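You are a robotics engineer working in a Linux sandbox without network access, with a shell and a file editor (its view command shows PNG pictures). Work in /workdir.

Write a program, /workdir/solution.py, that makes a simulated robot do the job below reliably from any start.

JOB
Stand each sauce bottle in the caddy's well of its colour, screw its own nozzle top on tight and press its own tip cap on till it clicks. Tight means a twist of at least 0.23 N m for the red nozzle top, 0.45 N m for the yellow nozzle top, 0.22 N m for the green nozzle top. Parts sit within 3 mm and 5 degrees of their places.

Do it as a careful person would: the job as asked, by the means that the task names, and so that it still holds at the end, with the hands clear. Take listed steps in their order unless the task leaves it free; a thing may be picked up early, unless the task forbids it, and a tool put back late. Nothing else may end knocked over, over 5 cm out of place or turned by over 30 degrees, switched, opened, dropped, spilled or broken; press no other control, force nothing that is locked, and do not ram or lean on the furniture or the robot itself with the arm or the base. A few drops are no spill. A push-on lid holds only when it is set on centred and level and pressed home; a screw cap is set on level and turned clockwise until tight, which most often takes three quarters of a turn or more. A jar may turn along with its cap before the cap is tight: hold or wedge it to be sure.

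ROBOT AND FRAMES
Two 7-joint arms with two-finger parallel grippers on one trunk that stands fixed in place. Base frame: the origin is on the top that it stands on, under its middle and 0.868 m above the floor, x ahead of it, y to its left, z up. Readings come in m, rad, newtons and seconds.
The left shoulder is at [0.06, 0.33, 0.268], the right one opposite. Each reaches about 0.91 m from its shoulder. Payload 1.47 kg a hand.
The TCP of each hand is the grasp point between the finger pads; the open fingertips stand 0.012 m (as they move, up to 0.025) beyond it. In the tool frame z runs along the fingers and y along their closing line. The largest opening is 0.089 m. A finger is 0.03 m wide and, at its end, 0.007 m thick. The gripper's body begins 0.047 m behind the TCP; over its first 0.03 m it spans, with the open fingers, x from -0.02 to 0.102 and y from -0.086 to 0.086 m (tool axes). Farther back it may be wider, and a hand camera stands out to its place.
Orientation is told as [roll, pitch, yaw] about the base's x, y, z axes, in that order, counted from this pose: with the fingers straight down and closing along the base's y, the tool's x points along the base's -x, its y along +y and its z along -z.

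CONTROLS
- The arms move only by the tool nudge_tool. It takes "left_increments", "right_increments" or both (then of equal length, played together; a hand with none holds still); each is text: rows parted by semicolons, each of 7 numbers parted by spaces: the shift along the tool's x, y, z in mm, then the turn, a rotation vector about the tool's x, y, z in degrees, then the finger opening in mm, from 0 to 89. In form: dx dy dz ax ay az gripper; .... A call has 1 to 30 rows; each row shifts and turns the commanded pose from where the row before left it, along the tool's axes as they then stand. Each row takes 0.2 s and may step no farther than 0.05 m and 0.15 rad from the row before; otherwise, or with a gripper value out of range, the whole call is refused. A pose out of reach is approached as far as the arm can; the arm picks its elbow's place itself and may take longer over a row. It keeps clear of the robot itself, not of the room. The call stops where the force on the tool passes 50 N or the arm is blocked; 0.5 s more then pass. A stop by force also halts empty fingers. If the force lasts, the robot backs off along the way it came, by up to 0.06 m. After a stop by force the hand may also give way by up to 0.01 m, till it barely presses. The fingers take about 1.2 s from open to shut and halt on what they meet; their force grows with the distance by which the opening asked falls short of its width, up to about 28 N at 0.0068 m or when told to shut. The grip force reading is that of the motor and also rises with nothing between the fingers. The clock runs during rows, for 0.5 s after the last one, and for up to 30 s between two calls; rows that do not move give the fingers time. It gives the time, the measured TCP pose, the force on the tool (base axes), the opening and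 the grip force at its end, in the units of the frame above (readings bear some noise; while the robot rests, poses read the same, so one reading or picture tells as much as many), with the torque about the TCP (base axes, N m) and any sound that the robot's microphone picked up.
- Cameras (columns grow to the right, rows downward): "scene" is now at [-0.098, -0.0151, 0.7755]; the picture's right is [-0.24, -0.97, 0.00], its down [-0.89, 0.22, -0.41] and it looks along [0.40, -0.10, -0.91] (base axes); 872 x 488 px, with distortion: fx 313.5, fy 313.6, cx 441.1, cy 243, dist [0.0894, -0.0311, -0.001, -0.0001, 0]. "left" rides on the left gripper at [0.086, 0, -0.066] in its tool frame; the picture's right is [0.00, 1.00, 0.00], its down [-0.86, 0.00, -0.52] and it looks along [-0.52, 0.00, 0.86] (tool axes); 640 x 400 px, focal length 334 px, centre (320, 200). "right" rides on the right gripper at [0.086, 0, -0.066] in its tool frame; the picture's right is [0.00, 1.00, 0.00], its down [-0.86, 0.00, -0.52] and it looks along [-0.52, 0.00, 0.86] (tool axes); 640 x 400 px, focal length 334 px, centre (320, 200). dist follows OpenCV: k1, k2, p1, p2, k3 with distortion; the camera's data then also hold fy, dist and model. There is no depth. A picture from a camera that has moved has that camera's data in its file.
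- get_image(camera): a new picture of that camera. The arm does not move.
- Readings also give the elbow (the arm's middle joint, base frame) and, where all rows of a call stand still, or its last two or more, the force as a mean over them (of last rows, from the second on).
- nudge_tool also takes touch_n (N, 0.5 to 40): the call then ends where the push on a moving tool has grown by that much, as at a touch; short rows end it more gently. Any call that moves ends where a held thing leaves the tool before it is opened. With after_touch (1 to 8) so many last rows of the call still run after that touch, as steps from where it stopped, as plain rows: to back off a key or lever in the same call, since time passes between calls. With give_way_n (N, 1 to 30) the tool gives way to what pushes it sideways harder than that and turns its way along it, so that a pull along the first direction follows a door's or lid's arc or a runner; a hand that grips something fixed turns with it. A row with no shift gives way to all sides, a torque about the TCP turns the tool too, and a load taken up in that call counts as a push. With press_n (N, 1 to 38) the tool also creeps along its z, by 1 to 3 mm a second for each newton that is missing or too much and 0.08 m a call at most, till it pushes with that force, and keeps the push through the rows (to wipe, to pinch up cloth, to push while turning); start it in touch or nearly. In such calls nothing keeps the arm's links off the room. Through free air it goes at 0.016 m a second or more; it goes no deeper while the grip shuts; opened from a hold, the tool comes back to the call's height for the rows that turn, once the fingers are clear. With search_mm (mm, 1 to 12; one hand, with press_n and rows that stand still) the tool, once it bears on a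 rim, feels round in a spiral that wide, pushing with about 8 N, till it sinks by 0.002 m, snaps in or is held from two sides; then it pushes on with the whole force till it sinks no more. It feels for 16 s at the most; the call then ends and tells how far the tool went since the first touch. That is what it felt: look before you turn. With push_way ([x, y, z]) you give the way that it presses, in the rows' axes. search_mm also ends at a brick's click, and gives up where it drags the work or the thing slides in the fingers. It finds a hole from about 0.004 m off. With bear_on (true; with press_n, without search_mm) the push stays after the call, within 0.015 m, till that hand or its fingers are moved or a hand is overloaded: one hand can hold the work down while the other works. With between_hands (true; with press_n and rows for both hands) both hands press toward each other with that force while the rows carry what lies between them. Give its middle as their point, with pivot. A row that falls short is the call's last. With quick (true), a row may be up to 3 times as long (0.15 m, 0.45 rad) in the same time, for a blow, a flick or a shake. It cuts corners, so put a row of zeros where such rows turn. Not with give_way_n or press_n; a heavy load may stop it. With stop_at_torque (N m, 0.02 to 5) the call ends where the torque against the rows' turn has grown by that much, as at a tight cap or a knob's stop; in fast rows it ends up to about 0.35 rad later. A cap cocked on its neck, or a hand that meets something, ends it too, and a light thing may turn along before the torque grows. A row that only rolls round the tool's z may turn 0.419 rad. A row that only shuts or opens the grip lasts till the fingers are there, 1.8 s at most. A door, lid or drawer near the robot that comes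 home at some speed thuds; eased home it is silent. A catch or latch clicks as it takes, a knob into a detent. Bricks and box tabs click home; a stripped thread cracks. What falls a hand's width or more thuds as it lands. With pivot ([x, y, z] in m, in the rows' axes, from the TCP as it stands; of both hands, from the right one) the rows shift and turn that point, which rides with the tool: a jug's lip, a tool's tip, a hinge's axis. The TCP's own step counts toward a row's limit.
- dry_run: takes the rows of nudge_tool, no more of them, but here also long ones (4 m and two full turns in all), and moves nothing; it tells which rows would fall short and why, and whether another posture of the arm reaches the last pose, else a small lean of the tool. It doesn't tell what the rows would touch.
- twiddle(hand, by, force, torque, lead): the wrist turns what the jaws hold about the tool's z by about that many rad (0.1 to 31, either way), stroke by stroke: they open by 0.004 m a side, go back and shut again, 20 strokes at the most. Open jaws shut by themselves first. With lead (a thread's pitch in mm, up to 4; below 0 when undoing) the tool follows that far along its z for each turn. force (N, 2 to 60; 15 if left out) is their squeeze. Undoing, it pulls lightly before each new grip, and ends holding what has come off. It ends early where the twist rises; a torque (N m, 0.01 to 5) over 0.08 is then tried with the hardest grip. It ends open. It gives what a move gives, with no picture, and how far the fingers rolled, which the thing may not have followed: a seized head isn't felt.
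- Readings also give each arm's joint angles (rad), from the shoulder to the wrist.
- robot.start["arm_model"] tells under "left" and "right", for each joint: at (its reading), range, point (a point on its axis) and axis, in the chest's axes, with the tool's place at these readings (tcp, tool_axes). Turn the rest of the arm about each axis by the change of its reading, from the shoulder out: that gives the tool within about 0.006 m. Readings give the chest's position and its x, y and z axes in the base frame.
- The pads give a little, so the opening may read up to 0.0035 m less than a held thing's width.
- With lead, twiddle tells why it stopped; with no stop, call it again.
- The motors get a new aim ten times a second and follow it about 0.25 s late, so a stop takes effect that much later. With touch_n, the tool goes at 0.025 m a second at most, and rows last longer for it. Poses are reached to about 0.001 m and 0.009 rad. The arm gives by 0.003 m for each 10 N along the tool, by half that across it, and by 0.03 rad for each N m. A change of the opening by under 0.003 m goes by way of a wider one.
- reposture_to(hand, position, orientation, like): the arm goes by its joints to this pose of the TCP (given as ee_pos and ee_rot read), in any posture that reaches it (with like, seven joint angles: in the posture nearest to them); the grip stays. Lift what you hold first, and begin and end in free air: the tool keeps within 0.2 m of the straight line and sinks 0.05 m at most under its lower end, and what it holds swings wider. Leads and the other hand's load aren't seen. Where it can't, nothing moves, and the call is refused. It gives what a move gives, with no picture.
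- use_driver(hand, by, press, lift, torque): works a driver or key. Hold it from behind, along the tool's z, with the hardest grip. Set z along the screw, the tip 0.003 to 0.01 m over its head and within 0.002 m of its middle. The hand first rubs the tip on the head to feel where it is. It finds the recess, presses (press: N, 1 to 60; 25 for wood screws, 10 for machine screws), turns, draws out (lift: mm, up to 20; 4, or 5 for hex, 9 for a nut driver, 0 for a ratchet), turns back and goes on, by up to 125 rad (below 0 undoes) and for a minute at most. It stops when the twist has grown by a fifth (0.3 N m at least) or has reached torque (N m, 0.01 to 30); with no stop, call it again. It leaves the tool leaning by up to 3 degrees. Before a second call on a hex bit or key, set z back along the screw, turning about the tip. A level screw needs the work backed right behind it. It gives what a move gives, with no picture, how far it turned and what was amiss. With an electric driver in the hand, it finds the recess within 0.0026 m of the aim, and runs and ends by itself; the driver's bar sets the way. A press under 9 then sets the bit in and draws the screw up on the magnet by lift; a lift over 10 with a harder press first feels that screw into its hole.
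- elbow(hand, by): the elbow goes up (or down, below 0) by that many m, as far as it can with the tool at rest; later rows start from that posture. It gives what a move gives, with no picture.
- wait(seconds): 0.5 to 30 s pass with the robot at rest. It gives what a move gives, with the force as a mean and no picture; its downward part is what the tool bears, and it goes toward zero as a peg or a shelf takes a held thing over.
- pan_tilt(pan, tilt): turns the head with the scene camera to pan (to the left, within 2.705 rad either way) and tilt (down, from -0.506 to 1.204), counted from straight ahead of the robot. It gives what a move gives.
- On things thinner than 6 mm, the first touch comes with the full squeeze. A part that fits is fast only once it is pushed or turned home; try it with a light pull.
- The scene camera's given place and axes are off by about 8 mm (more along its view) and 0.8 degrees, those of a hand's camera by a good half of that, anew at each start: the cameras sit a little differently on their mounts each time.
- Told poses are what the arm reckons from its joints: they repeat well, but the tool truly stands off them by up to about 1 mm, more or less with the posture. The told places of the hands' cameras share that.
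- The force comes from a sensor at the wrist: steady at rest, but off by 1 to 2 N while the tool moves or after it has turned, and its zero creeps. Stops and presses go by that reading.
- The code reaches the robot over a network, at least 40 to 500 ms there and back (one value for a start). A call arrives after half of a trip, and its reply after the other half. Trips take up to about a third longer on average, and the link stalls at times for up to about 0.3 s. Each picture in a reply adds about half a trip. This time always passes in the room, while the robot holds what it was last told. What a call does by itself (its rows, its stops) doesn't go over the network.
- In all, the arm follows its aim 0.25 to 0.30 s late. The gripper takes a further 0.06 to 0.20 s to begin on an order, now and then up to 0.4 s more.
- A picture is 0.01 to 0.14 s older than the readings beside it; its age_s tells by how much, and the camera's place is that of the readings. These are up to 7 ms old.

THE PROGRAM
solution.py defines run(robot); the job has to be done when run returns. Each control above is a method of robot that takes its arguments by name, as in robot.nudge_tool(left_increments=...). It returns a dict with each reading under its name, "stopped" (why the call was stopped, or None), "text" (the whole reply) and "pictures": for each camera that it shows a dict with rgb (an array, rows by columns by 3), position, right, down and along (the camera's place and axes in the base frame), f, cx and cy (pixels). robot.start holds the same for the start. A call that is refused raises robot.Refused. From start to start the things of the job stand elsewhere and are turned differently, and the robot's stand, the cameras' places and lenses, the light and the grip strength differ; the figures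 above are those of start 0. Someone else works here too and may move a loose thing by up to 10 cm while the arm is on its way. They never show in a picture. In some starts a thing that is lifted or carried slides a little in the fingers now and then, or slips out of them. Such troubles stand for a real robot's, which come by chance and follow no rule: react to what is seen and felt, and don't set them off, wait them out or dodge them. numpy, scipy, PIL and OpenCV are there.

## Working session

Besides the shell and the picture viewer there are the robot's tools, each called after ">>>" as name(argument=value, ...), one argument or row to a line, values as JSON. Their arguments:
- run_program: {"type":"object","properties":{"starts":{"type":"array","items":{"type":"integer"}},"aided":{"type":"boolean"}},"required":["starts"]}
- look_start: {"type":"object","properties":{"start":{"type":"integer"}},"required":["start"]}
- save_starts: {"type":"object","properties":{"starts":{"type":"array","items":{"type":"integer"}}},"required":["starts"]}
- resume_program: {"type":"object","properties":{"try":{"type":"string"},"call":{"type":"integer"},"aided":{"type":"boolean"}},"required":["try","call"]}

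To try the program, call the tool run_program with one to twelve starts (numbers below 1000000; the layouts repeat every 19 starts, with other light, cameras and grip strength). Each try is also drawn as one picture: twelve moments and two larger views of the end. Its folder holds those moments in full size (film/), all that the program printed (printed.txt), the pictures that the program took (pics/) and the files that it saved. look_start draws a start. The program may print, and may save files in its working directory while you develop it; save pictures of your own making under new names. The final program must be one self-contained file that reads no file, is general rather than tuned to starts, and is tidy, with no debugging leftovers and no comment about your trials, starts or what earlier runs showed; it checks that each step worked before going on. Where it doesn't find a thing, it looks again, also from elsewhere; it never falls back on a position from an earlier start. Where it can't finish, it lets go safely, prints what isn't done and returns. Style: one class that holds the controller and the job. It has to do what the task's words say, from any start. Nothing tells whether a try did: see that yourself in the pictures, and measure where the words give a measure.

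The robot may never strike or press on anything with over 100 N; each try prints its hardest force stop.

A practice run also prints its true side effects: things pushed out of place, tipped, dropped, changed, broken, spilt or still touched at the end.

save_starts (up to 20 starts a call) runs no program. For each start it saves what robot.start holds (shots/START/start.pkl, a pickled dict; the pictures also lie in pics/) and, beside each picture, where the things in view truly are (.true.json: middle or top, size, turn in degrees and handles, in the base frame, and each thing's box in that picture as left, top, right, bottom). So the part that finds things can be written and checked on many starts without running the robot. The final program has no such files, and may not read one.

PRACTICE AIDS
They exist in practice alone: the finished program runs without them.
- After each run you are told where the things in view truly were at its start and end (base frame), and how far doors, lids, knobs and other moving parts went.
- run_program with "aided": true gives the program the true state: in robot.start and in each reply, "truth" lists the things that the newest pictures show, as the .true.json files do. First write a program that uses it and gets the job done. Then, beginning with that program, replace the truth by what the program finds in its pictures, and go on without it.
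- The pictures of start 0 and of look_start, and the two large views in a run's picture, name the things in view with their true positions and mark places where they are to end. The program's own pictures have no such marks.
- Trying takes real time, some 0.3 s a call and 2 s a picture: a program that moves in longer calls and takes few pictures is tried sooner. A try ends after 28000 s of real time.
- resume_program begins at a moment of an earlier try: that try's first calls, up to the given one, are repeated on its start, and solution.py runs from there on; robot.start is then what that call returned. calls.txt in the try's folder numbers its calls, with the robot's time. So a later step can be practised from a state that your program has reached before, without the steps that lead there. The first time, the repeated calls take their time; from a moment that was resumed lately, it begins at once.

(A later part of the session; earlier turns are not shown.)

```bash
cd /workdir && sed -n 420,800p src/job.py
```

```text
            raise RuntimeError(stopped)
        return False

    def shift(self, hand, by, **options):
        return self.glide(hand, shifted(self.tool(hand), by), **options)

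    def settle(self, hand, goal):
        """Goes to a pose and corrects until the foot of the load, or else the TCP, is exactly in place."""
        point = self.load[hand].foot if self.load[hand] else np.zeros(3)
        self.glide(hand, goal)
        for correction in range(4):
            error = (moved(goal, point[None]) - moved(self.tool(hand), point[None]))[0]
            if length(error) < 0.0003 or correction == 3:
                break
            self.shift(hand, error)
        if length(error) > 0.002:
            raise RuntimeError("the arm fell short of its aim")

    def rise(self, hand, level=TRANSIT_HEIGHT + 0.02):
        """Lifts the hand straight up until it and its load are above the level."""
        gripper = self.hand_balls(self.width(hand), self.load[hand])
        for _ in range(3):
            goal = self.hovering(self.tool(hand), gripper, level)
            if goal[2, 3] - self.tool(hand)[2, 3] < 0.008:
                return
            self.glide(hand, goal)

    def travel(self, hand, goal):
        """Takes the arm to a posture, above everything on the table."""
        self.rise(hand)
        route = self.route(hand, goal)
        if route is None:
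            raise RuntimeError(f"no free way for the {hand} arm")
        for stop in route:
            start = self.joints(hand)
            count = int((np.abs(stop - start) / (1.2, 0.8, 1.2, 1, 1.2, 1.2, 2.5)).max()) + 1
            for q in np.linspace(start, stop, count + 1)[1:]:
                tool = self.tool_at(hand, q)[0]
                angles = Rotation.from_matrix(tool[:3, :3] @ DOWNWARD).as_euler("xyz")
                stopped = self.command("reposture_to", hand=hand, position=tool[:3, 3].tolist(),
                                       orientation=angles.tolist(), like=q.tolist())
                if stopped:
                    raise RuntimeError(stopped)

    def hover(self, hand, ways):
        """Goes to the upper end of the best of the ways down that can be got to, and returns that way."""
        load, failure, tried = self.load[hand], "there is no room for the hand", []
        for way in ways:
            if len(tried) < 4 and all(np.abs(way.q - q).max() > 0.5 for q in tried):
                tried.append(way.q)
                try:
                    if np.abs(way.q - self.joints(hand)).max() > 0.02:
                        self.travel(hand, way.q)
                    return way
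                except RuntimeError as trouble:
                    if self.load[hand] is not load:
                        raise
                    failure = str(trouble)
        raise RuntimeError(failure)

    def park(self, hand):
        """Takes an empty hand up and out to its own side."""
        arm = self.arms[hand]
        azimuth = 1.1 * arm.side
        goal = pose(arm.shoulder + (0.4 * np.cos(azimuth), 0.4 * np.sin(azimuth), 0.08), facing(azimuth + np.pi))
        if length(goal[:3, 3] - self.tool(hand)[:3, 3]) > 0.05:
            seed = np.array([[azimuth * arm.axes[0, 2], -0.2, 0, 2.1, 0, 1.2, 0]])
            self.travel(hand, self.solve(hand, goal[None], seed, 30)[0][0])

    # ---------------------------------------------------------------- pictures

    def snap(self, camera):
        self.command("wait", seconds=0.5)
        return self.digest(camera, self.robot.get_image(camera=camera)["pictures"][camera])

    def digest(self, camera, picture):
        """Turns a picture into a view: its camera, its colour masks and their edges."""
        lens = np.array([[picture["f"], 0, picture["cx"] - 0.5],
                         [0, picture.get("fy", picture["f"]), picture["cy"] - 0.5], [0, 0, 1]])
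        image = picture["rgb"].astype(np.float32) / 255
        if "dist" in picture:
            image = cv2.undistort(image, lens, np.array(picture["dist"], float))
        image = cv2.GaussianBlur(image, (0, 0), 0.7)
        for tolerance in (0.3, 0.12):  # white balance on what is nearly grey
            pixels = image[::4, ::4].reshape(-1, 3)
            value = pixels.max(1)
            grey = pixels[(np.ptp(pixels, axis=1) < tolerance * value) & (value > 0.25) & (value < 0.95)]
            if len(grey) > 200:
                image = image / np.median(grey / grey.mean(1, keepdims=True), 0)
        hue, saturation, value = cv2.split(cv2.cvtColor(image, cv2.COLOR_RGB2HSV))
        hue = np.where(hue > 270, hue - 360, hue)
        axes = Rotation.from_matrix(np.c_[picture["right"], picture["down"], picture["along"]]).as_matrix()
        view = Record(camera=camera, lens=lens, told=pose(picture["position"], axes), size=hue.shape,
                      masks={}, edges={}, edge_distance={},
                      wood=((hue > 22) & (hue < 39) & (saturation > 0.25) & (saturation < 0.6)).astype(np.uint8))
        for colour, (low, high, least, weights) in COLOURS.items():
            mask = ((hue > low) & (hue < high) & (saturation > least) & (saturation * value > 0.05)).astype(np.uint8)
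            edges = self.edges(mask, image @ np.float32(weights))
            blank = np.ones(view.size, np.uint8)
            blank[tuple(np.rint(edges[:, ::-1]).astype(int).T)] = 0
            view.masks[colour], view.edges[colour] = mask, edges
            view.edge_distance[colour] = cv2.distanceTransform(blank, cv2.DIST_L2, 3)
        return view

    @staticmethod
    def edges(mask, strength):
        """The mask's outline to a fraction of a pixel: where the colour's strength is halfway down."""
        contours = [c[:, 0] for c in cv2.findContours(mask, cv2.RETR_LIST, cv2.CHAIN_APPROX_NONE)[0] if len(c) > 10]
        points = np.vstack(contours + [np.zeros((0, 2), int)])
        points = points[((points > 3) & (points < np.subtract(mask.shape[::-1], 4))).all(1)]
        slopes = np.dstack(np.gradient(cv2.GaussianBlur(mask.astype(np.float32), (0, 0), 1.5))[::-1])
        outward = -slopes[points[:, 1], points[:, 0]]
        outward /= length(outward)[:, None] + 1e-9
        samples = points[:, None] + np.arange(-2.75, 3.5, 0.5)[:, None] * outward[:, None]
        profiles = map_coordinates(strength, [samples[..., 1], samples[..., 0]], order=1)
        inside, outside = profiles[:, :3].max(1), profiles[:, -3:].min(1)
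        shares = (profiles - outside[:, None]) / np.maximum(inside - outside, 1e-3)[:, None]
        offsets = shares.clip(0, 1).sum(1) / 2 - 3
        return (points + offsets[:, None] * outward)[(inside - outside > 0.04) & (np.abs(offsets) < 2.5)]

    def eye(self, view):
        return view.told @ self.mounts.get(view.camera, np.eye(4))

    def project(self, view, points):
        """Pixels of points, and whether each lies in the picture."""
        eye = self.eye(view)
        local = (points - eye[:3, 3]) @ eye[:3, :3] @ view.lens.T
        pixels = local[..., :2] / np.maximum(local[..., 2:], 0.01)
        inside = ((pixels > 4) & (pixels < np.subtract(view.size[::-1], 5))).all(-1)
        return pixels, inside & (local[..., 2] > 0.01)

    def rays(self, view, pixels, eye=None):
        eye = self.eye(view) if eye is None else eye
        rays = np.c_[pixels, np.ones(len(pixels))] @ np.linalg.inv(view.lens).T @ eye[:3, :3].T
        return eye[:3, 3], rays / length(rays)[:, None]

    def on_level(self, view, pixels, height, eye=None):
        """Where pixels lie on a level plane."""
        origin, rays = self.rays(view, pixels, eye)
        return origin + rays * ((height - origin[2]) / np.minimum(rays[:, 2:], -1e-3))

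    def overhead(self, view, mask, height):
        """A mask as a map of a level plane, as far as the view of it is steep."""
        cells = np.dstack(np.indices(MAP_SIZE)) * MAP_CELL + MAP_CORNER
        pixels, inside = self.project(view, np.dstack([cells, np.full(MAP_SIZE, height)]))
        steep = length(cells - view.told[:2, 3]) < 1.3 * (view.told[2, 3] - height)
        return cv2.remap(mask.astype(np.float32), pixels.astype(np.float32), None, cv2.INTER_LINEAR) * (inside & steep)

    def uncertainty(self, view, point):
        """How far off a place that is taken from this view may be."""
        distance = length(point - view.told[:3, 3])
        if view.camera in self.mounts:
            return 0.006 * distance ** 2 / max(view.told[2, 3] - point[2], 0.05)
        return 0.008 + 0.016 * distance if view.camera == "scene" else 0.005 + 0.012 * distance

    # ---------------------------------------------------------------- finding the parts

    @staticmethod
    def model_shape(kind):
        """A part's sizes, and a table of signed distances from it by radius and height."""
        outline = np.array(OUTLINES[kind]) / 1000
        radius, height = outline.max(0)
        polygon = np.float32(np.vstack([outline, outline[::-1] * (-1, 1)]) * 1000)
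        table = [[-cv2.pointPolygonTest(polygon, (1000 * r, 1000 * h), True) / 1000
                  for h in np.arange(-SHAPE_MARGIN, height + SHAPE_MARGIN, SHAPE_CELL)]
                 for r in np.arange(0, radius + SHAPE_MARGIN, SHAPE_CELL)]
        return Record(outline=outline, radius=radius, height=height, table=np.array(table))

    def circles(self, part):
        """Points round the part at each corner of its outline."""
        across = np.linalg.svd(part.axis[None])[2][1:]
        outline = self.shapes[part.kind].outline
        ring = np.c_[np.cos(YAWS), np.sin(YAWS)] @ across
        return part.foot + outline[:, 1, None, None] * part.axis + outline[:, 0, None, None] * ring

    def silhouette(self, view, parts):
        mask = np.zeros(view.size, np.uint8)
        for part in parts:
            pixels = self.project(view, self.circles(part))[0].clip(-3000, 3000)
            for pair in zip(pixels, pixels[1:]):
                cv2.fillConvexPoly(mask, cv2.convexHull(np.int32(16 * np.vstack(pair))), 1, shift=4)
        return mask

    def in_view(self, view, part):
        return self.project(view, self.circles(part))[1].mean()

    def agreement(self, view, parts):
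        """From 0 to 1, how well the picture bears out these parts of one colour, as far as it takes them in."""
        mask, colour = self.silhouette(view, parts), parts[0].colour
        outline = (mask - cv2.erode(mask, np.ones((3, 3))))[5:-5, 5:-5] > 0
        if outline.sum() < 12:
            return 0.0
        along_edges = (view.edge_distance[colour][5:-5, 5:-5][outline] < 2.2).mean()
        filled = (cv2.dilate(view.masks[colour], np.ones((3, 3)))[mask > 0]).mean()
        return min(along_edges, filled / 0.9)

    def misses(self, part, origin, rays):
        """The angle by which each ray passes the part; negative where it cuts through it."""
        shape = self.shapes[part.kind]
        depths = rays @ (part.foot + part.axis * shape.height / 2 - origin)
        span = shape.height / 2 + shape.radius
        for _ in range(3):
            tried = depths[:, None] + np.linspace(-span, span, 21)
            offsets = origin - part.foot + tried[..., None] * rays[:, None]
            along = offsets @ part.axis
            across = np.sqrt(np.maximum((offsets ** 2).sum(2) - along ** 2, 0))
            gaps = map_coordinates(shape.table, np.array([across, along + SHAPE_MARGIN]) / SHAPE_CELL,
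                                   order=1, mode="nearest")
            depths = tried[np.arange(len(rays)), gaps.argmin(1)]
            span /= 10
        return gaps.min(1) / np.maximum(depths, 0.02)

    def fit(self, parts, views, motions):
        """Copies of parts of one colour, moved so that their joint outline lies on the edges in the views.
        Each motion is a shift and a turn about the foot, of the size to expect, for all parts or for each."""
        motions = np.broadcast_to(np.reshape(motions, (len(motions), -1, 6)), (len(motions), len(parts), 6))

        def displaced(x):
            return [Record(kind=part.kind, colour=part.colour, foot=part.foot + step[:3], axis=spin(step[3:]) @ part.axis)
                    for part, step in zip(parts, np.tensordot(x, motions, 1))]

        def offsets(some, view, pixels):
            origin, rays = self.rays(view, pixels)
            return view.lens[0, 0] * np.min([self.misses(part, origin, rays) for part in some], 0) + EDGE_LOSS

        chosen, widest = [], 3.0
        for view in views:
            gate = 3 + view.lens[0, 0] * length(motions[..., :3]).max() / length(parts[-1].foot - view.told[:3, 3])
            mask, pixels = self.silhouette(view, parts), view.edges[parts[0].colour]
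            apart = cv2.distanceTransform(mask, cv2.DIST_L2, 3) + cv2.distanceTransform(1 - mask, cv2.DIST_L2, 3)
            pixels = pixels[apart[tuple(np.rint(pixels[:, ::-1]).astype(int).T)] < 1.5 * gate]
            if len(pixels) >= 10:
                chosen.append((view, pixels[::1 + len(pixels) // 250]))
                widest = max(widest, gate)
        if not chosen:
            return displaced(np.zeros(len(motions)))
        return displaced(adjust(lambda x: np.hstack([offsets(displaced(x), *pair) for pair in chosen]),
                                np.ones(len(motions)), np.r_[np.geomspace(widest, 1, 7), 1, 1]))

    def guesses(self, view, part, blob):
        """Places on the table at which the part might have made this blob of pixels."""
        shape = self.shapes[part.kind]
        centre, height = blob.mean(0, keepdims=True), 0.4 * shape.height
        guess = Record(kind=part.kind, colour=part.colour, axis=UP, foot=self.on_level(view, centre, height)[0] * (1, 1, 0))
        if min(length(guess.foot - arm.shoulder) for arm in self.arms.values()) > 0.9:
            return []
        for _ in range(2):
            drawn = np.argwhere(self.silhouette(view, [guess]))[:, ::-1]
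            if not 0.45 < len(blob) / (len(drawn) + 1) < 1.6:
                return []
            guess.foot = guess.foot + np.subtract(*self.on_level(view, np.vstack([centre, drawn.mean(0)]), height))
        return [guess] if self.caddy_distance(guess.foot) > 0 else []

    def sight(self, view, part):
        """Looks for a loose part in a view and takes its place from there where that is the better one.
        Tells whether it was seen."""
        def refined(guess):
            guess = self.fit([guess], [view], 0.005 * np.eye(6)[:2])[0]
            guess.score = self.agreement(view, [guess]) * min(1, self.in_view(view, guess) / 0.7)
            return guess

        found = None
        if part.foot is not None and self.in_view(view, part) > 0.3:
            found = refined(part)
        if not found or found.score < 0.75:
            count, labels, sizes, _ = cv2.connectedComponentsWithStats(view.masks[part.colour])
            for label in np.flatnonzero(sizes[:, cv2.CC_STAT_AREA] > 20)[1:]:
                blob = labels == label
                for guess in map(refined, self.guesses(view, part, np.argwhere(blob)[:, ::-1])):
                    drawn = self.silhouette(view, [guess]) > 0
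                    guess.score = min(guess.score, (drawn & blob).sum() / (drawn | blob).sum() + 0.15)
                    plausible = part.foot is None or length(guess.foot - part.foot) < 0.15 or (
                        not part.sure and guess.score > part.score)
                    if plausible and guess.score > max(0.8, found.score if found else 0):
                        found = guess
        if not found or found.score < 0.5:
            return False
        error = self.uncertainty(view, found.foot) / found.score ** 2
        same = part.foot is not None and length(found.foot - part.foot) < 2 * (error + part.error)
        if not same or error < 1.3 * part.error:
            part.foot, part.axis, part.error, part.score = found.foot, found.axis, error, found.score
        part.sure = same
        return True

    def notice(self, view):
        """Takes from a view what it shows of the wells, the board and the loose parts; returns those parts."""
        if self.main not in self.mounts:
            self.wells.update(self.rings(view))
        elif view.camera == self.main:
            wood = np.uint8(self.overhead(view, view.wood, 0.006) > 0.5)
            self.board |= cv2.morphologyEx(wood, cv2.MORPH_OPEN, np.ones((12, 12))) > 0
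            if self.board.any():
                self.board_distance = distance_transform_edt(~self.board) * MAP_CELL
        return [part for part in self.parts.values() if part.stage == "loose" and self.sight(view, part)]

    def gauge(self, hand, view):
        """Measures how the load lies between the fingers now."""
        load, tool = self.load[hand], self.tool(hand)
        x, y, z = tool[:3, :3].T
        motions = [np.r_[0.006 * x, 0, 0, 0], np.r_[0.001 * y, 0, 0, 0], np.r_[0.008 * z, 0, 0, 0], np.r_[0, 0, 0, 0.05 * y]]
        part = Record(kind=load.part.kind, colour=load.part.colour,
                      foot=moved(tool, load.foot[None])[0], axis=tool[:3, :3] @ load.axis)
        part = self.fit([part], [view], motions)[0]
        if self.agreement(view, [part]) < 0.5:
            raise RuntimeError(f"the {self.name(part)} is not where it should be in the hand")
        load.foot, load.axis = (part.foot - tool[:3, 3]) @ tool[:3, :3], part.axis @ tool[:3, :3]

    # ---------------------------------------------------------------- finding the caddy

    def rings(self, view):
        """The centres of the wells' coloured rings that a view shows."""
        radii = np.hypot(*np.mgrid[-21:22, -21:22]) * MAP_CELL
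        bands = [np.abs(radii - RING_RADIUS - apart) < MAP_CELL for apart in (0, -0.007, 0.007)]
        kernel = np.float32(sum(sign * band / band.sum() for sign, band in zip((1, -1, -1), bands)))
        found = {}
        for colour, mask in view.masks.items():
            match = cv2.filter2D(self.overhead(view, mask, CADDY_HEIGHT), -1, kernel)
            if match.max() > 0.5:
                found[colour] = MAP_CORNER + MAP_CELL * np.array(np.unravel_index(match.argmax(), MAP_SIZE))
        return found

    def ring_offsets(self, view, pixels, centre, eye=None):
        """How far pixels lie from the nearer edge of a ring, in pixels."""
        points = self.on_level(view, pixels, CADDY_HEIGHT, eye)
        apart = np.abs(length(points[:, :2] - centre) - RING_RADIUS) - RING_HALF_WIDTH
        return apart * view.lens[0, 0] / length(points - view.told[:3, 3])

    def ring_pixels(self, view, colour, centre):
        pixels = view.edges[colour]
        return pixels[np.abs(length(self.on_level(view, pixels, CADDY_HEIGHT)[:, :2] - centre) - RING_RADIUS) < 0.007]

    def calibrate(self, views):
        """Finds the wells and the main camera's true mount together, from views from several sides."""
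        sightings = [(view, colour, centre) for view in views for colour, centre in self.rings(view).items()]
        centres = [[centre for _, seen, centre in sightings if seen == colour] for colour in COLOURS]
        if min(map(len, centres)) < 2 or len(sightings) < 7:
            raise RuntimeError("the wells were not seen from enough sides")
        wells = np.array([np.mean(some, 0) for some in centres])
        edges = [(view, self.ring_pixels(view, colour, centre), list(COLOURS).index(colour))
                 for view, colour, centre in sightings]

        def offsets(x):
            return np.hstack([self.ring_offsets(view, pixels, (wells + x[6:].reshape(3, 2))[index],
                                                view.told @ pose(x[:3], spin(x[3:6]))) for view, pixels, index in edges])

        x = adjust(offsets, [0.005] * 3 + [0.01] * 3 + [0.005] * 6, np.geomspace(12, 0.7, 25))
        if np.median(np.abs(offsets(x))) > 0.7:
            raise RuntimeError("the views of the wells disagree")
        self.mounts[self.main] = pose(x[:3], spin(x[3:6]))
        self.wells = dict(zip(COLOURS, wells + x[6:].reshape(3, 2)))

    def track_caddy(self, views):
        """Follows the caddy, with all that stands in it, if it has moved."""
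        def carried(points, x):
            return (points - middle) @ spin(x[2] * UP)[:2, :2].T + middle + x[:2]

        def carry(x):
            self.wells = {colour: carried(centre, x) for colour, centre in self.wells.items()}
            for part in self.parts.values():
                if part.stage in ("set", "home"):
                    part.foot = np.r_[carried(part.foot[:2], x), part.foot[2]]

        pairs = np.array([(self.wells[colour], centre) for colour, centre in self.rings(views[-1]).items()])
        if len(pairs) >= 2:
            middle, spans = pairs[:, 0].mean(0), pairs[-1] - pairs[0]
            if np.ptp(length(spans)) < 0.005 and length(pairs[:, 1] - pairs[:, 0]).max() > 0.004:
                carry(np.r_[pairs[:, 1].mean(0) - middle, wrapped(bearing(spans[1]) - bearing(spans[0]))])
        middle = np.mean(list(self.wells.values()), 0)
        edges = [(view, self.ring_pixels(view, colour, centre), centre)
                 for view in views for colour, centre in self.wells.items()]

        def offsets(x):
            return np.hstack([self.ring_offsets(view, pixels, carried(centre, x)) for view, pixels, centre in edges])

        x = adjust(offsets, (0.002, 0.002, 0.01), np.geomspace(4, 0.7, 8))
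        if (np.abs(offsets(x)) < 1).sum() < 120:
            raise RuntimeError("the caddy is not where it was")
        carry(x)

    def stack(self, colour):
        """The parts that stand in a well, from the bottom up."""
```

```bash
cd /workdir && sed -n 800,1300p src/job.py; echo ------; cat work/dev.py; echo -----
```

```text
        """The parts that stand in a well, from the bottom up."""
        return [part for part in self.parts.values() if part.colour == colour and part.stage in ("set", "home")]

    def measure(self, colour, views):
        """Measures a well and what stands in it. The uppermost part may sit higher or lower than thought."""
        self.track_caddy(views)
        stack = self.stack(colour)
        if stack:
            motions = np.zeros((4, len(stack), 6))
            motions[:3, :, :3] = np.diag([0.003, 0.003, 0.001])[:, None]
            motions[3, -1, 2] = 0.004 * (len(stack) > 1)
            fitted = self.fit(stack, views, motions)
            if max(self.agreement(view, fitted) for view in views) < 0.35:
                raise RuntimeError(f"the {self.name(stack[-1])} is not seen in its place")
            for part, seen in zip(stack, fitted):
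                part.foot = seen.foot - UP * (fitted[0].foot[2] - SEAT["bottle"])

    # ---------------------------------------------------------------- looking round

    def view_from(self, hand, position, yaw, spread=0.3):
        """A view from about this place, with the hand pointing down."""
        goals = pose(np.array(position), facing(yaw + spread * np.linspace(-1, 1, 5)))
        self.park(HANDS[hand == "left"])
        self.hover(hand, self.descents(hand, goals, self.width(hand)))
        return self.snap(hand)

    def search(self, done, near=None):
        """Looks over the table from one place after another until `done` says so."""
        if not done():
            self.notice(self.snap("scene"))
        for turn in (np.pi, np.pi / 2, -np.pi / 2):
            for hand in (self.main, self.helper):
                arm = self.arms[hand]
                stations = [(arm.shoulder + (reach * np.cos(angle), reach * np.sin(angle), 0.03), angle + turn)
                            for angle, reach in arm.side * np.array([(0, 0.33), (0.8, 0.38), (-0.8, 0.38), (1.5, 0.42),
                                                                     (-1.3, 0.45)]) * (1, arm.side)]
                if near is not None:
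                    stations.sort(key=lambda station: length(station[0] - near))
                for position, yaw in stations:
                    if done():
                        return True
                    try:
                        self.notice(self.view_from(hand, position, yaw))
                    except RuntimeError:
                        continue
        return done()

    def survey(self):
        """Finds the caddy, calibrates the main hand's camera on its rings, and finds the parts."""
        for camera, picture in self.robot.start["pictures"].items():
            self.notice(self.digest(camera, picture))
        if not self.search(lambda: len(self.wells) == len(COLOURS)):
            raise RuntimeError("the caddy was not found")
        middle = np.mean(list(self.wells.values()), 0)
        self.main, self.helper = sorted(HANDS, key=lambda hand: length(self.arms[hand].shoulder[:2] - middle))
        outward = bearing(middle - self.arms[self.main].shoulder[:2])
        views = []
        for turn, height in ((-2.1, 0.3), (-0.7, 0.23), (0.7, 0.23), (2.1, 0.3)):
            yaw = outward + np.pi + turn
            views.append(self.view_from(self.main, np.r_[middle + 0.04 * facing(yaw)[:2, 0], height], yaw, 0.2))
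            self.notice(views[-1])
        self.calibrate(views)
        for view in views:
            self.notice(view)
        self.search(lambda: all(part.foot is not None and part.error < 0.008 for part in self.parts.values()))

    # ---------------------------------------------------------------- picking and placing

    @staticmethod
    def name(part):
        return f"{part.colour} {NAMES[part.kind]}"

    def room_for(self, part):
        """The opening with which the fingers go round a part."""
        return 2 * self.shapes[part.kind].radius + 0.02

    def grasps(self, part, leans):
        """Tool poses that pinch a part across its axis, with the fingertips clear of the table."""
        yaws, leans = (grid.ravel() for grid in np.meshgrid(YAWS, leans))
        rotations = facing(yaws, leans)
        tip = fingertip(2 * self.shapes[part.kind].radius)
        positions = part.foot + PINCH[part.kind] * part.axis - rotations[:, :, 2] * (tip - 0.014)
        lowest = positions[:, 2] + rotations[:, 2, 2] * tip - 0.015 * np.abs(rotations[:, 2, 0])
        return pose(positions + np.maximum(0.003 - lowest, 0)[:, None] * UP, rotations)

    def ways_to(self, hand, part, leans):
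        ways = self.descents(hand, self.grasps(part, leans), self.room_for(part), skip=[part])
        return sorted(ways, key=lambda way: way.cost + 1.5 * abs(way.goal[2, 0]))

    def placings(self, hand, foot, yaws=YAWS):
        """Tool poses that stand the load upright with its foot at a place."""
        load = self.load[hand]
        rotations = facing(yaws, np.arctan2(load.axis[0], -load.axis[2]))
        return pose(foot - rotations @ load.foot, rotations)

    def pick(self, hand, part, way):
        """Takes a loose part, if it is still where the way down leads. Tells whether it did."""
        planned = part.foot
        opening = self.room_for(part)
        gripper = self.hand_balls(opening)
        self.grip(hand, opening)
        above = self.hovering(way.goal, gripper, self.circles(part)[..., 2].max() + 0.012)
        for stop in (None, above) if way.hover[2, 3] - above[2, 3] > 0.04 else (above,):
            if stop is not None:
                self.glide(hand, shifted(stop, part.foot - planned))
            view = self.snap(hand)
            if not any(part is seen for seen in self.notice(view)) and self.in_view(view, part) > 0.6:
                part.foot = None
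            if part.foot is None or length(part.foot - planned) > 0.012:
                return False
            goal = shifted(way.goal, part.foot - planned)
            line = np.linspace(self.tool(hand), goal, 6)
            postures = self.solve(hand, line, np.linspace(self.joints(hand), way.low_q, 6), 8)[0]
            if self.clearance(hand, postures, gripper, skip=[part]).min() < -0.002:
                return False
        self.settle(hand, shifted(above, part.foot - planned))
        if self.glide(hand, shifted(goal, 0.001 * UP), step=0.005, touch=4) and self.tool(hand)[2, 3] > goal[2, 3] + 0.004:
            raise RuntimeError(f"the hand met something on its way down to the {self.name(part)}")
        self.settle(hand, goal)
        self.grip(hand, 0)
        if not -0.005 < self.width(hand) - 2 * self.shapes[part.kind].radius < 0.003:
            self.grip(hand, opening)
            raise RuntimeError(f"the fingers did not close on the {self.name(part)}")
        tool = self.tool(hand)
        self.load[hand] = Record(part=part, foot=(part.foot - tool[:3, 3]) @ tool[:3, :3] * (1, 0, 1),
                                 axis=part.axis @ tool[:3, :3] * (1, 0, 1))
        part.stage, part.foot = "held", None
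        self.rise(hand)
        return True

    def take(self, part, hands, leans, limit=np.inf):
        """Picks a loose part up with the first of the hands that has a way to it; returns that hand or None."""
        last = self.tool(self.main)[:3, 3]
        for _ in range(6):
            if not self.search(lambda: part.foot is not None, last):
                raise RuntimeError(f"the {self.name(part)} was not found")
            last = part.foot
            for hand in hands:
                self.park(HANDS[hand == "left"])
                self.rise(hand)
                ways = [way for way in self.ways_to(hand, part, leans) if way.effort < limit]
                if ways:
                    break
            else:
                return None
            if self.pick(hand, part, self.hover(hand, ways)):
                return hand
        raise RuntimeError(f"the {self.name(part)} could not be picked up")

    def release(self, hand, stage):
        """Lets go of the load where it is and lifts the hand off it."""
        load, self.load[hand] = self.load[hand], None
        part = load.part
        part.stage, part.foot, part.axis = stage, moved(self.tool(hand), load.foot[None])[0], UP
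        part.foot[2] *= stage != "loose"
        part.error = 0.003 if stage == "loose" else 0.001
        self.grip(hand, self.room_for(part))
        self.rise(hand, 0.21)

    def open_spots(self):
        """Open places on the table that are easy for the main hand, the best first."""
        shoulder, wells = self.arms[self.main].shoulder, np.array(list(self.wells.values()))
        spots = np.dstack(np.meshgrid(np.arange(shoulder[0], wells[:, 0].max() + 0.03, 0.015),
                                      shoulder[1] + np.arange(-0.4, 0.5, 0.015), 0)).reshape(-1, 3)
        room = [self.caddy_distance(spots) - 0.04, self.on_map(self.board_distance, spots) + 0.03,
                length(spots) - 0.1, length(spots[:, :2] - shoulder[:2]) - 0.18,
                length(spots[:, :2] - self.arms[self.helper].shoulder[:2]) - 0.18]
        for part in self.parts.values():
            if part.foot is not None:
                margin = {"bottle": 0.07, "top": 0.02, "cap": 0.01}[part.kind]
                room.append(cdist(spots[:, :2], self.circles(part).mean(1)[:, :2]).min(1) - margin)
        merit = np.minimum(np.min(room, 0), 0.08) - 0.03 * length(spots - self.tool(self.main)[:3, 3])
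        if any(load and load.part.kind == "bottle" for load in self.load.values()):
            merit -= 0.05 * (self.arms[self.helper].side * (spots[:, 1] - wells[:, 1].mean()) > 0)
        best = []
        for spot in spots[np.argsort(-merit)]:
            if len(best) < 8 and all(length(spot - other) > 0.06 for other in best):
                best.append(spot)
        return best

    def set_down(self, hand):
        """Stands the load on an open spot of the table."""
        part = self.load[hand].part
        self.rise(hand)
        for spot in self.open_spots():
            ways = self.descents(hand, self.placings(hand, spot), self.room_for(part))
            if not ways:
                continue
            self.hover(hand, ways)
            view = self.snap(hand)
            self.gauge(hand, view)
            self.notice(view)
            if any(other.foot is not None and length(other.foot - spot) < 0.06 for other in self.parts.values()):
                continue
            goal = self.placings(hand, spot, bearing(-self.tool(hand)[:2, 1]) + np.pi / 2)
            self.glide(hand, shifted(goal, 0.02 * UP))
            if self.glide(hand, shifted(goal, -0.012 * UP), step=0.003, touch=3):
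                self.release(hand, "loose")
                return
        raise RuntimeError(f"there is no place to set the {self.name(part)} down")

    def relay(self, part):
        """Stands a loose part where the main hand can take it from above."""
        hand = self.take(part, (self.main, self.helper), LEANS)
        if hand is None:
            raise RuntimeError(f"neither hand can get at the {self.name(part)}")
        self.set_down(hand)

    def awkward(self, order):
        """The first top or cap that will not be easy to take from above when its turn comes."""
        feet = [(part, part.foot) for part in self.parts.values()]
        try:
            for part in (self.parts[kind, colour] for colour in order for kind in OUTLINES):
                if part.kind != "bottle" and part.stage == "loose" and part.foot is not None:
                    if not any(way.effort < EASY - 0.3 for way in self.ways_to(self.main, part, [0])):
                        return part
                part.foot = np.r_[self.wells[part.colour], SEAT[part.kind]]
            return None
        finally:
            for part, foot in feet:
                part.foot = foot

    # ---------------------------------------------------------------- the steps of the job

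    def fetch(self, part):
        """Gets a part into the main hand; tops and caps have to be held from straight above."""
        if part.stage == "held":
            return
        leans, limit = (LEANS, np.inf) if part.kind == "bottle" else ([0], EASY)
        if not self.take(part, [self.main], leans, limit):
            self.relay(part)
            if not self.take(part, [self.main], leans):
                raise RuntimeError(f"the {self.name(part)} is hard to get at")

    def two_views(self, hand):
        """Views from here and from a quarter turn of the wrist; the hand ends as it was."""
        q = self.joints(hand)
        gripper = self.hand_balls(self.width(hand), self.load[hand])
        upright, views = self.tool(hand)[2, 2] < -0.98, []
        for turn in sorted((-1.4, 1.4), key=lambda turn: abs(q[6] + turn)) if upright else ():
            sweep = np.linspace(q, q + turn * np.eye(7)[6], 8)
            if not views and abs(sweep[-1, 6]) < 2.9 and self.clearance(hand, sweep, gripper, TRANSIT_HEIGHT).min() > 0.005:
                self.travel(hand, sweep[-1])
                views.append(self.snap(hand))
                self.travel(hand, q)
        return views + [self.snap(hand)]

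    def line_up(self, part, height, swing=0.0):
        """Brings the held part over its place, measures both, and returns the tool pose
        that puts its foot there at the given height."""
        hand, colour = self.main, part.colour

        def seat():
            stack = self.stack(colour)
            return np.r_[stack[-1].foot[:2] if stack else self.wells[colour], height]

        for _ in range(4):
            self.rise(hand)
            level = 0.2 if part.kind == "bottle" else 0.22
            way = self.hover(hand, self.descents(hand, self.placings(hand, seat()), self.room_for(part), level,
                                                 self.stack(colour), swing=swing))
            views = self.two_views(hand)
            self.gauge(hand, views[-1])
            self.measure(colour, views)
            goal = self.placings(hand, seat(), bearing(-way.goal[:2, 1]) + np.pi / 2)
            if length(goal[:2, 3] - way.goal[:2, 3]) < 0.01 and goal[:3, 2] @ way.goal[:3, 2] > 0.99:
                return goal
        raise RuntimeError(f"the {self.name(part)} could not be lined up")

    def insert(self, goal, depth):
        """Lowers the load through the last `depth` to a touch; returns how far above the goal it is then."""
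        hand = self.main
        self.settle(hand, shifted(goal, (depth + 0.012) * UP))
        self.shift(hand, -(depth + 0.016) * UP, step=0.002, touch=3)
        return self.tool(hand)[2, 3] - goal[2, 3]

    def stand_bottle(self, bottle):
        self.fetch(bottle)
        goal = self.line_up(bottle, SEAT["bottle"])
        if self.insert(goal, CADDY_HEIGHT - SEAT["bottle"]) > 0.015:
            raise RuntimeError(f"the {self.name(bottle)} did not go into its well")
        self.release(self.main, "home")
        bottle.foot[2] = SEAT["bottle"]

    def set_top(self, top):
        """Sets a top on its bottle's neck and starts the thread."""
        hand = self.main
        self.fetch(top)
        goal = self.line_up(top, THREAD_START, swing=1.2)
        self.insert(goal, 0.007)
        self.nudge(hand, [(0, 0, 0, 0, 0, 0.12)] * 10, press_n=7, stop_at_torque=0.15)
        gap = self.tool(hand)[2, 3] - goal[2, 3]
        self.shift(hand, 0.003 * UP)
        if gap > 0.003:
            raise RuntimeError(f"the {self.name(top)} did not go onto the neck")
        self.release(hand, "set")

    def hold_bottle(self, colour):
        """Holds a bottle from the side with the helping hand, so that the main hand has room above it.
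        Returns the main hand's ways down to the top, and how far it can turn there."""
        main, helper = self.main, self.helper
        bottle, top = self.stack(colour)
        self.rise(main, 0.38)
        axis = bottle.foot * (1, 1, 0)
        rotations = facing(*(grid.ravel() for grid in np.meshgrid(np.linspace(-np.pi, np.pi, 36, False), (1.48, 1.42))))
        holds = self.descents(helper, pose(axis + 0.104 * UP - 0.008 * rotations[:, :, 2], rotations), 0.074, 0.2,
                              [bottle, top])
        for swing in (1.5, 1.0):
            tried = []
            for hold in holds:
                if len(tried) < 8 and all(np.abs(hold.low_q - q).max() > 0.25 for q in tried):
                    tried.append(hold.low_q)
                    ways = self.descents(main, pose(axis + (top.foot[2] + 0.025) * UP, facing(YAWS)), 0.056, 0.23,
                                         [bottle, top], hold.low_q, swing + 0.2)
                    if ways:
                        self.grip(helper, 0.074)
                        self.hover(helper, [hold])
                        self.settle(helper, shifted(hold.goal, 0.012 * UP))
                        self.glide(helper, hold.goal, step=0.004, touch=4)
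                        self.settle(helper, hold.goal)
                        self.grip(helper, 0)
                        if abs(self.width(helper) - 2 * self.shapes["bottle"].radius + 0.001) > 0.004:
                            raise RuntimeError(f"the {self.name(bottle)} was not gripped")
                        return ways, swing
        raise RuntimeError(f"there is no room to hold the {self.name(bottle)}")

    def twist(self, hand):
        return self.now[hand + "_ft_torque"][2]

    def tighten(self, top):
        """Screws a top down stroke by stroke, and then tight in small steps, while its bottle is held."""
        hand, colour = self.main, top.colour
        wanted = 1.3 * TIGHT[colour] + 0.05
        ways, swing = self.hold_bottle(colour)
        way = self.hover(hand, ways)
        self.grip(hand, 0.056)
        self.measure(colour, [self.snap(hand)])
        off_centre = np.r_[self.wells[colour] - self.stack(colour)[0].foot[:2], 0]
        if length(off_centre) > 0.0007:
            self.settle(self.helper, shifted(self.tool(self.helper), off_centre))
            self.measure(colour, [self.snap(hand)])
        start = pose(top.foot + 0.025 * UP, way.goal[:3, :3])
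        self.settle(hand, shifted(start, 0.035 * UP))
        self.glide(hand, start, step=0.005, touch=4)
        snug = False
        for _ in range(int(22 / swing)):
            self.settle(hand, start)
            unloaded = self.twist(hand)
            self.grip(hand, 0)
            if abs(self.width(hand) - 2 * self.shapes["top"].radius + 0.001) > 0.004:
                raise RuntimeError(f"the {self.name(top)} was not gripped")

            def turned():
                return wrapped(bearing(start[:2, 0]) - bearing(self.tool(hand)[:2, 0]))

            if not snug:
                step = (0, 0, 0.1 * THREAD_PITCH / (2 * np.pi), 0, 0, 0.1)
                snug = bool(self.nudge(hand, [step] * round(swing / 0.1), stop_at_torque=0.1))
            for _ in range(40 * snug):
                if self.twist(hand) - unloaded >= wanted or turned() > swing + 0.15:
                    break
                self.nudge(hand, [(0, 0, 0, 0, 0, 0.035)])
            reached, angle = self.twist(hand) - unloaded, turned()
            self.grip(hand, 0.056)
            if reached >= wanted:
                print(f"The {self.name(top)} took a twist of {reached:.2f} N m.")
                return
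            start[2, 3] = max(start[2, 3] - angle * THREAD_PITCH / (2 * np.pi), SEAT["top"] + 0.025)
            self.nudge(hand, [(0, 0, 0, 0, 0, -angle / 5)] * 5)
        raise RuntimeError(f"the {self.name(top)} does not get tight")

    def screw_top(self, top):
        if top.stage != "set":
            self.set_top(top)
        try:
            self.tighten(top)
        finally:
            self.grip(self.main, 0.056)
            self.rise(self.main, 0.38)
            self.grip(self.helper, 0.074)
            self.rise(self.helper, 0.2)
            self.park(self.helper)
        top.stage, top.foot[2] = "home", SEAT["top"]

    def press_cap(self, cap):
        hand = self.main
        self.fetch(cap)
        goal = self.line_up(cap, SEAT["cap"])
        self.clicked = False
        unloaded = self.now[hand + "_force"][2]
        if self.insert(goal, 0.016) > 0.007:
            raise RuntimeError(f"the {self.name(cap)} did not go onto the spout")
        touched, pushed = self.tool(hand)[:3, 3], 0
        while not self.clicked and pushed < 0.016 and self.now[hand + "_force"][2] - unloaded < 21:
            self.shift(hand, (touched - self.tool(hand)[:3, 3]) * (0.6, 0.6, 0) - 0.0015 * UP)
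            pushed += 0.0015
        self.shift(hand, 0.8 * pushed * UP)
        if not self.clicked:
            raise RuntimeError(f"the {self.name(cap)} did not click")
        self.release(hand, "home")
        cap.foot[2] = SEAT["cap"]

    def clear_hands(self):
        """Puts down what is carried, opens the hands and takes them out of the way."""
        for hand in (self.main, self.helper):
            if self.load[hand]:
                self.set_down(hand)
            elif self.opening[hand] == 0:
                self.grip(hand, min(self.width(hand) + 0.02, FULL_OPENING))
            self.park(hand)

    def persist(self, step, *arguments, tries=5):
        """Tries a step until it works; tells whether it did."""
        for _ in range(tries):
            try:
                step(*arguments)
                return True
            except RuntimeError as trouble:
                print(f"Trouble: {trouble}.")
        return False

    def run(self):
        if self.persist(self.survey, tries=3):
            helper = self.arms[self.helper].shoulder[:2]
            order = sorted(COLOURS, key=lambda colour: -length(self.wells[colour] - helper))
            for _ in range(6):
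                part = self.awkward(order)
                if part is None or not self.persist(self.relay, part, tries=2):
                    break
            for colour in order:
                for kind, step in (("bottle", self.stand_bottle), ("top", self.screw_top), ("cap", self.press_cap)):
                    if not self.persist(step, self.parts[kind, colour]):
                        self.persist(self.clear_hands)
                        break
        self.persist(self.clear_hands)
        undone = [self.name(part) for part in self.parts.values() if part.stage != "home"]
        print("Not done: " + ", ".join(undone) + "." if undone else "All done.")


def run(robot):
    SauceBottleJob(robot).run()
------


# ================= DEV HARNESS (not part of the final program) =================
import pickle as _pk, time as _tm, traceback as _tb, builtins as _bi
_F=open('out.txt','w'); _SH=[]; _N=[0]; _TR={}
np.set_printoptions(precision=4,suppress=True,linewidth=250)
def _P(*a): _bi.print(*a,file=_F,flush=True)
def print(*a): _P('#####',*a); _bi.print(*a)
def _truth(o):
    tr=o.get('truth') or []
    if isinstance(tr,dict): tr=tr.get('things',[])
    return {t['name']:t for t in tr}
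class _Rob:
    def __init__(s,r): s.r=r; s.start=r.start; s.Refused=r.Refused; s.job=None
    def __getattr__(s,n):
        def f(**k):
            _N[0]+=1
            try: o=getattr(s.r,n)(**k)
            except s.r.Refused as e: _P(f'  {_N[0]} {n} REFUSED {e} {k}'); raise
            if n=='get_image':
                tr=_truth(o); _TR.update(tr); c=k['camera']; p=dict(o['pictures'][c]); p.pop('rgb'); j=s.job
                _SH.append(dict(n=_N[0],camera=c,pic=p,truth=tr,now={a:b for a,b in j.now.items() if a not in('pictures','arm_model','truth','text')},stack=[x.name for x in _tb.extract_stack() if x.filename==__file__ and x.name not in('w','f')][3:],
                    load={h:l and (l.part.kind,l.part.colour,l.foot.copy(),l.axis.copy()) for h,l in j.load.items()},mounts=dict(j.mounts),wells=dict(j.wells),parts={a:dict(vars(b)) for a,b in j.parts.items()}))
                _P(f'  {_N[0]} pic {c}')
            elif n!='wait':
                h=k.get('hand') or ('left' if 'left_increments' in k else 'right'); rows=k.get(h+'_increments','')
                R=np.array([r.split() for r in rows.split(';')],float) if rows else None
                what=f'{len(R)}r {np.round(R[:,:6].sum(0),1).tolist()} g{R[-1,6]:.0f} '+' '.join(f'{a}={b}' for a,b in k.items() if 'incr' not in a) if rows else n[:6]+(f" dq={np.abs(np.array(k['like'])-o[h+'_joint angles']).max():.3f}" if 'like' in k else '')
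                ex=[l for l in o['text'].split('\n') if not l.startswith(('t:','left_','right_','chest','head','left joints','right joints','stopped'))]
                _P(f"  {_N[0]} [{o['t']:.1f}] {h[0]} {what} -> {o[h+'_ee_pos']} {o[h+'_ee_rot']} F{o[h+'_force']} T{o[h+'_ft_torque']} w{o[h+'_width']} q{np.round(o[h+'_joint angles'],2).tolist()}",('STOP '+o['stopped'][:130]) if o['stopped'] else '',*ex)
            return o
        return f
def _err(j,p):
    t=_TR.get(j.name(p))
    if p.foot is None or not t: return f'{j.name(p)}: {p.foot}'
    return f"{j.name(p)}: err {np.round(1000*(p.foot+p.axis*j.shapes[p.kind].height/2-t['centre']),1)} true {t['centre']} tilt {t['tilt']}"
def _wrap(name,after=None):
    g=getattr(SauceBottleJob,name)
    def w(j,*a,**k):
        lab=' '.join(j.name(x) if isinstance(x,Record) and hasattr(x,'kind') else x for x in a if isinstance(x,str) or hasattr(x,'kind'))
        if after is None: _P(f'== {name} {lab} (call {_N[0]}, cpu {_tm.process_time():.0f})')
        r=g(j,*a,**k)
        if after: after(j,r,*a)
        return r
    setattr(SauceBottleJob,name,w)
for _n in 'survey relay take pick set_down stand_bottle set_top tighten hold_bottle press_cap line_up insert clear_hands'.split():
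    if hasattr(SauceBottleJob,_n): _wrap(_n)
_wrap('notice',lambda j,r,v:_P('     seen',v.camera,'; '.join(f"{p.colour[0]}{p.kind[0]} {p.score:.2f} e{1000*p.error:.1f} "+(str(np.round(1000*(p.foot+p.axis*j.shapes[p.kind].height/2-_TR[j.name(p)]['centre'])).astype(int)) if j.name(p) in _TR else str(p.foot)) for p in r)))
_wrap('calibrate',lambda j,r,v:_P('     mount',j.mounts[j.main][:3,3],Rotation.from_matrix(j.mounts[j.main][:3,:3]).as_rotvec(),j.wells,_TR.get('bottle caddy',{}).get('centre')))
_wrap('measure',lambda j,r,c,v:_P('     measure well',j.wells[c],_TR.get('bottle caddy',{}).get('centre'),[_err(j,p) for p in j.stack(c)],[round(j.agreement(x,j.stack(c)),2) for x in v if j.stack(c)]))
def _g(j,r,h,v):
    l=j.load[h]; T=j.tool(h); p=Record(kind=l.part.kind,colour=l.part.colour,foot=moved(T,l.foot[None])[0],axis=T[:3,:3]@l.axis)
    _P('     gauge',np.round(1000*l.foot,2),f'pitch {np.degrees(np.arctan2(l.axis[0],-l.axis[2])):.1f} agree {j.agreement(v,[p]):.2f}',_err(j,p))
_wrap('gauge',_g)
def run(robot):
    r=_Rob(robot); _TR.update(_truth(robot.start)); j=r.job=SauceBottleJob(r)
    try: j.run()
    except Exception: _P(_tb.format_exc()); _bi.print(_tb.format_exc()[-600:])
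    finally: _pk.dump(_SH,open('shots.pkl','wb')); _P('cpu',_tm.process_time())
-----
```

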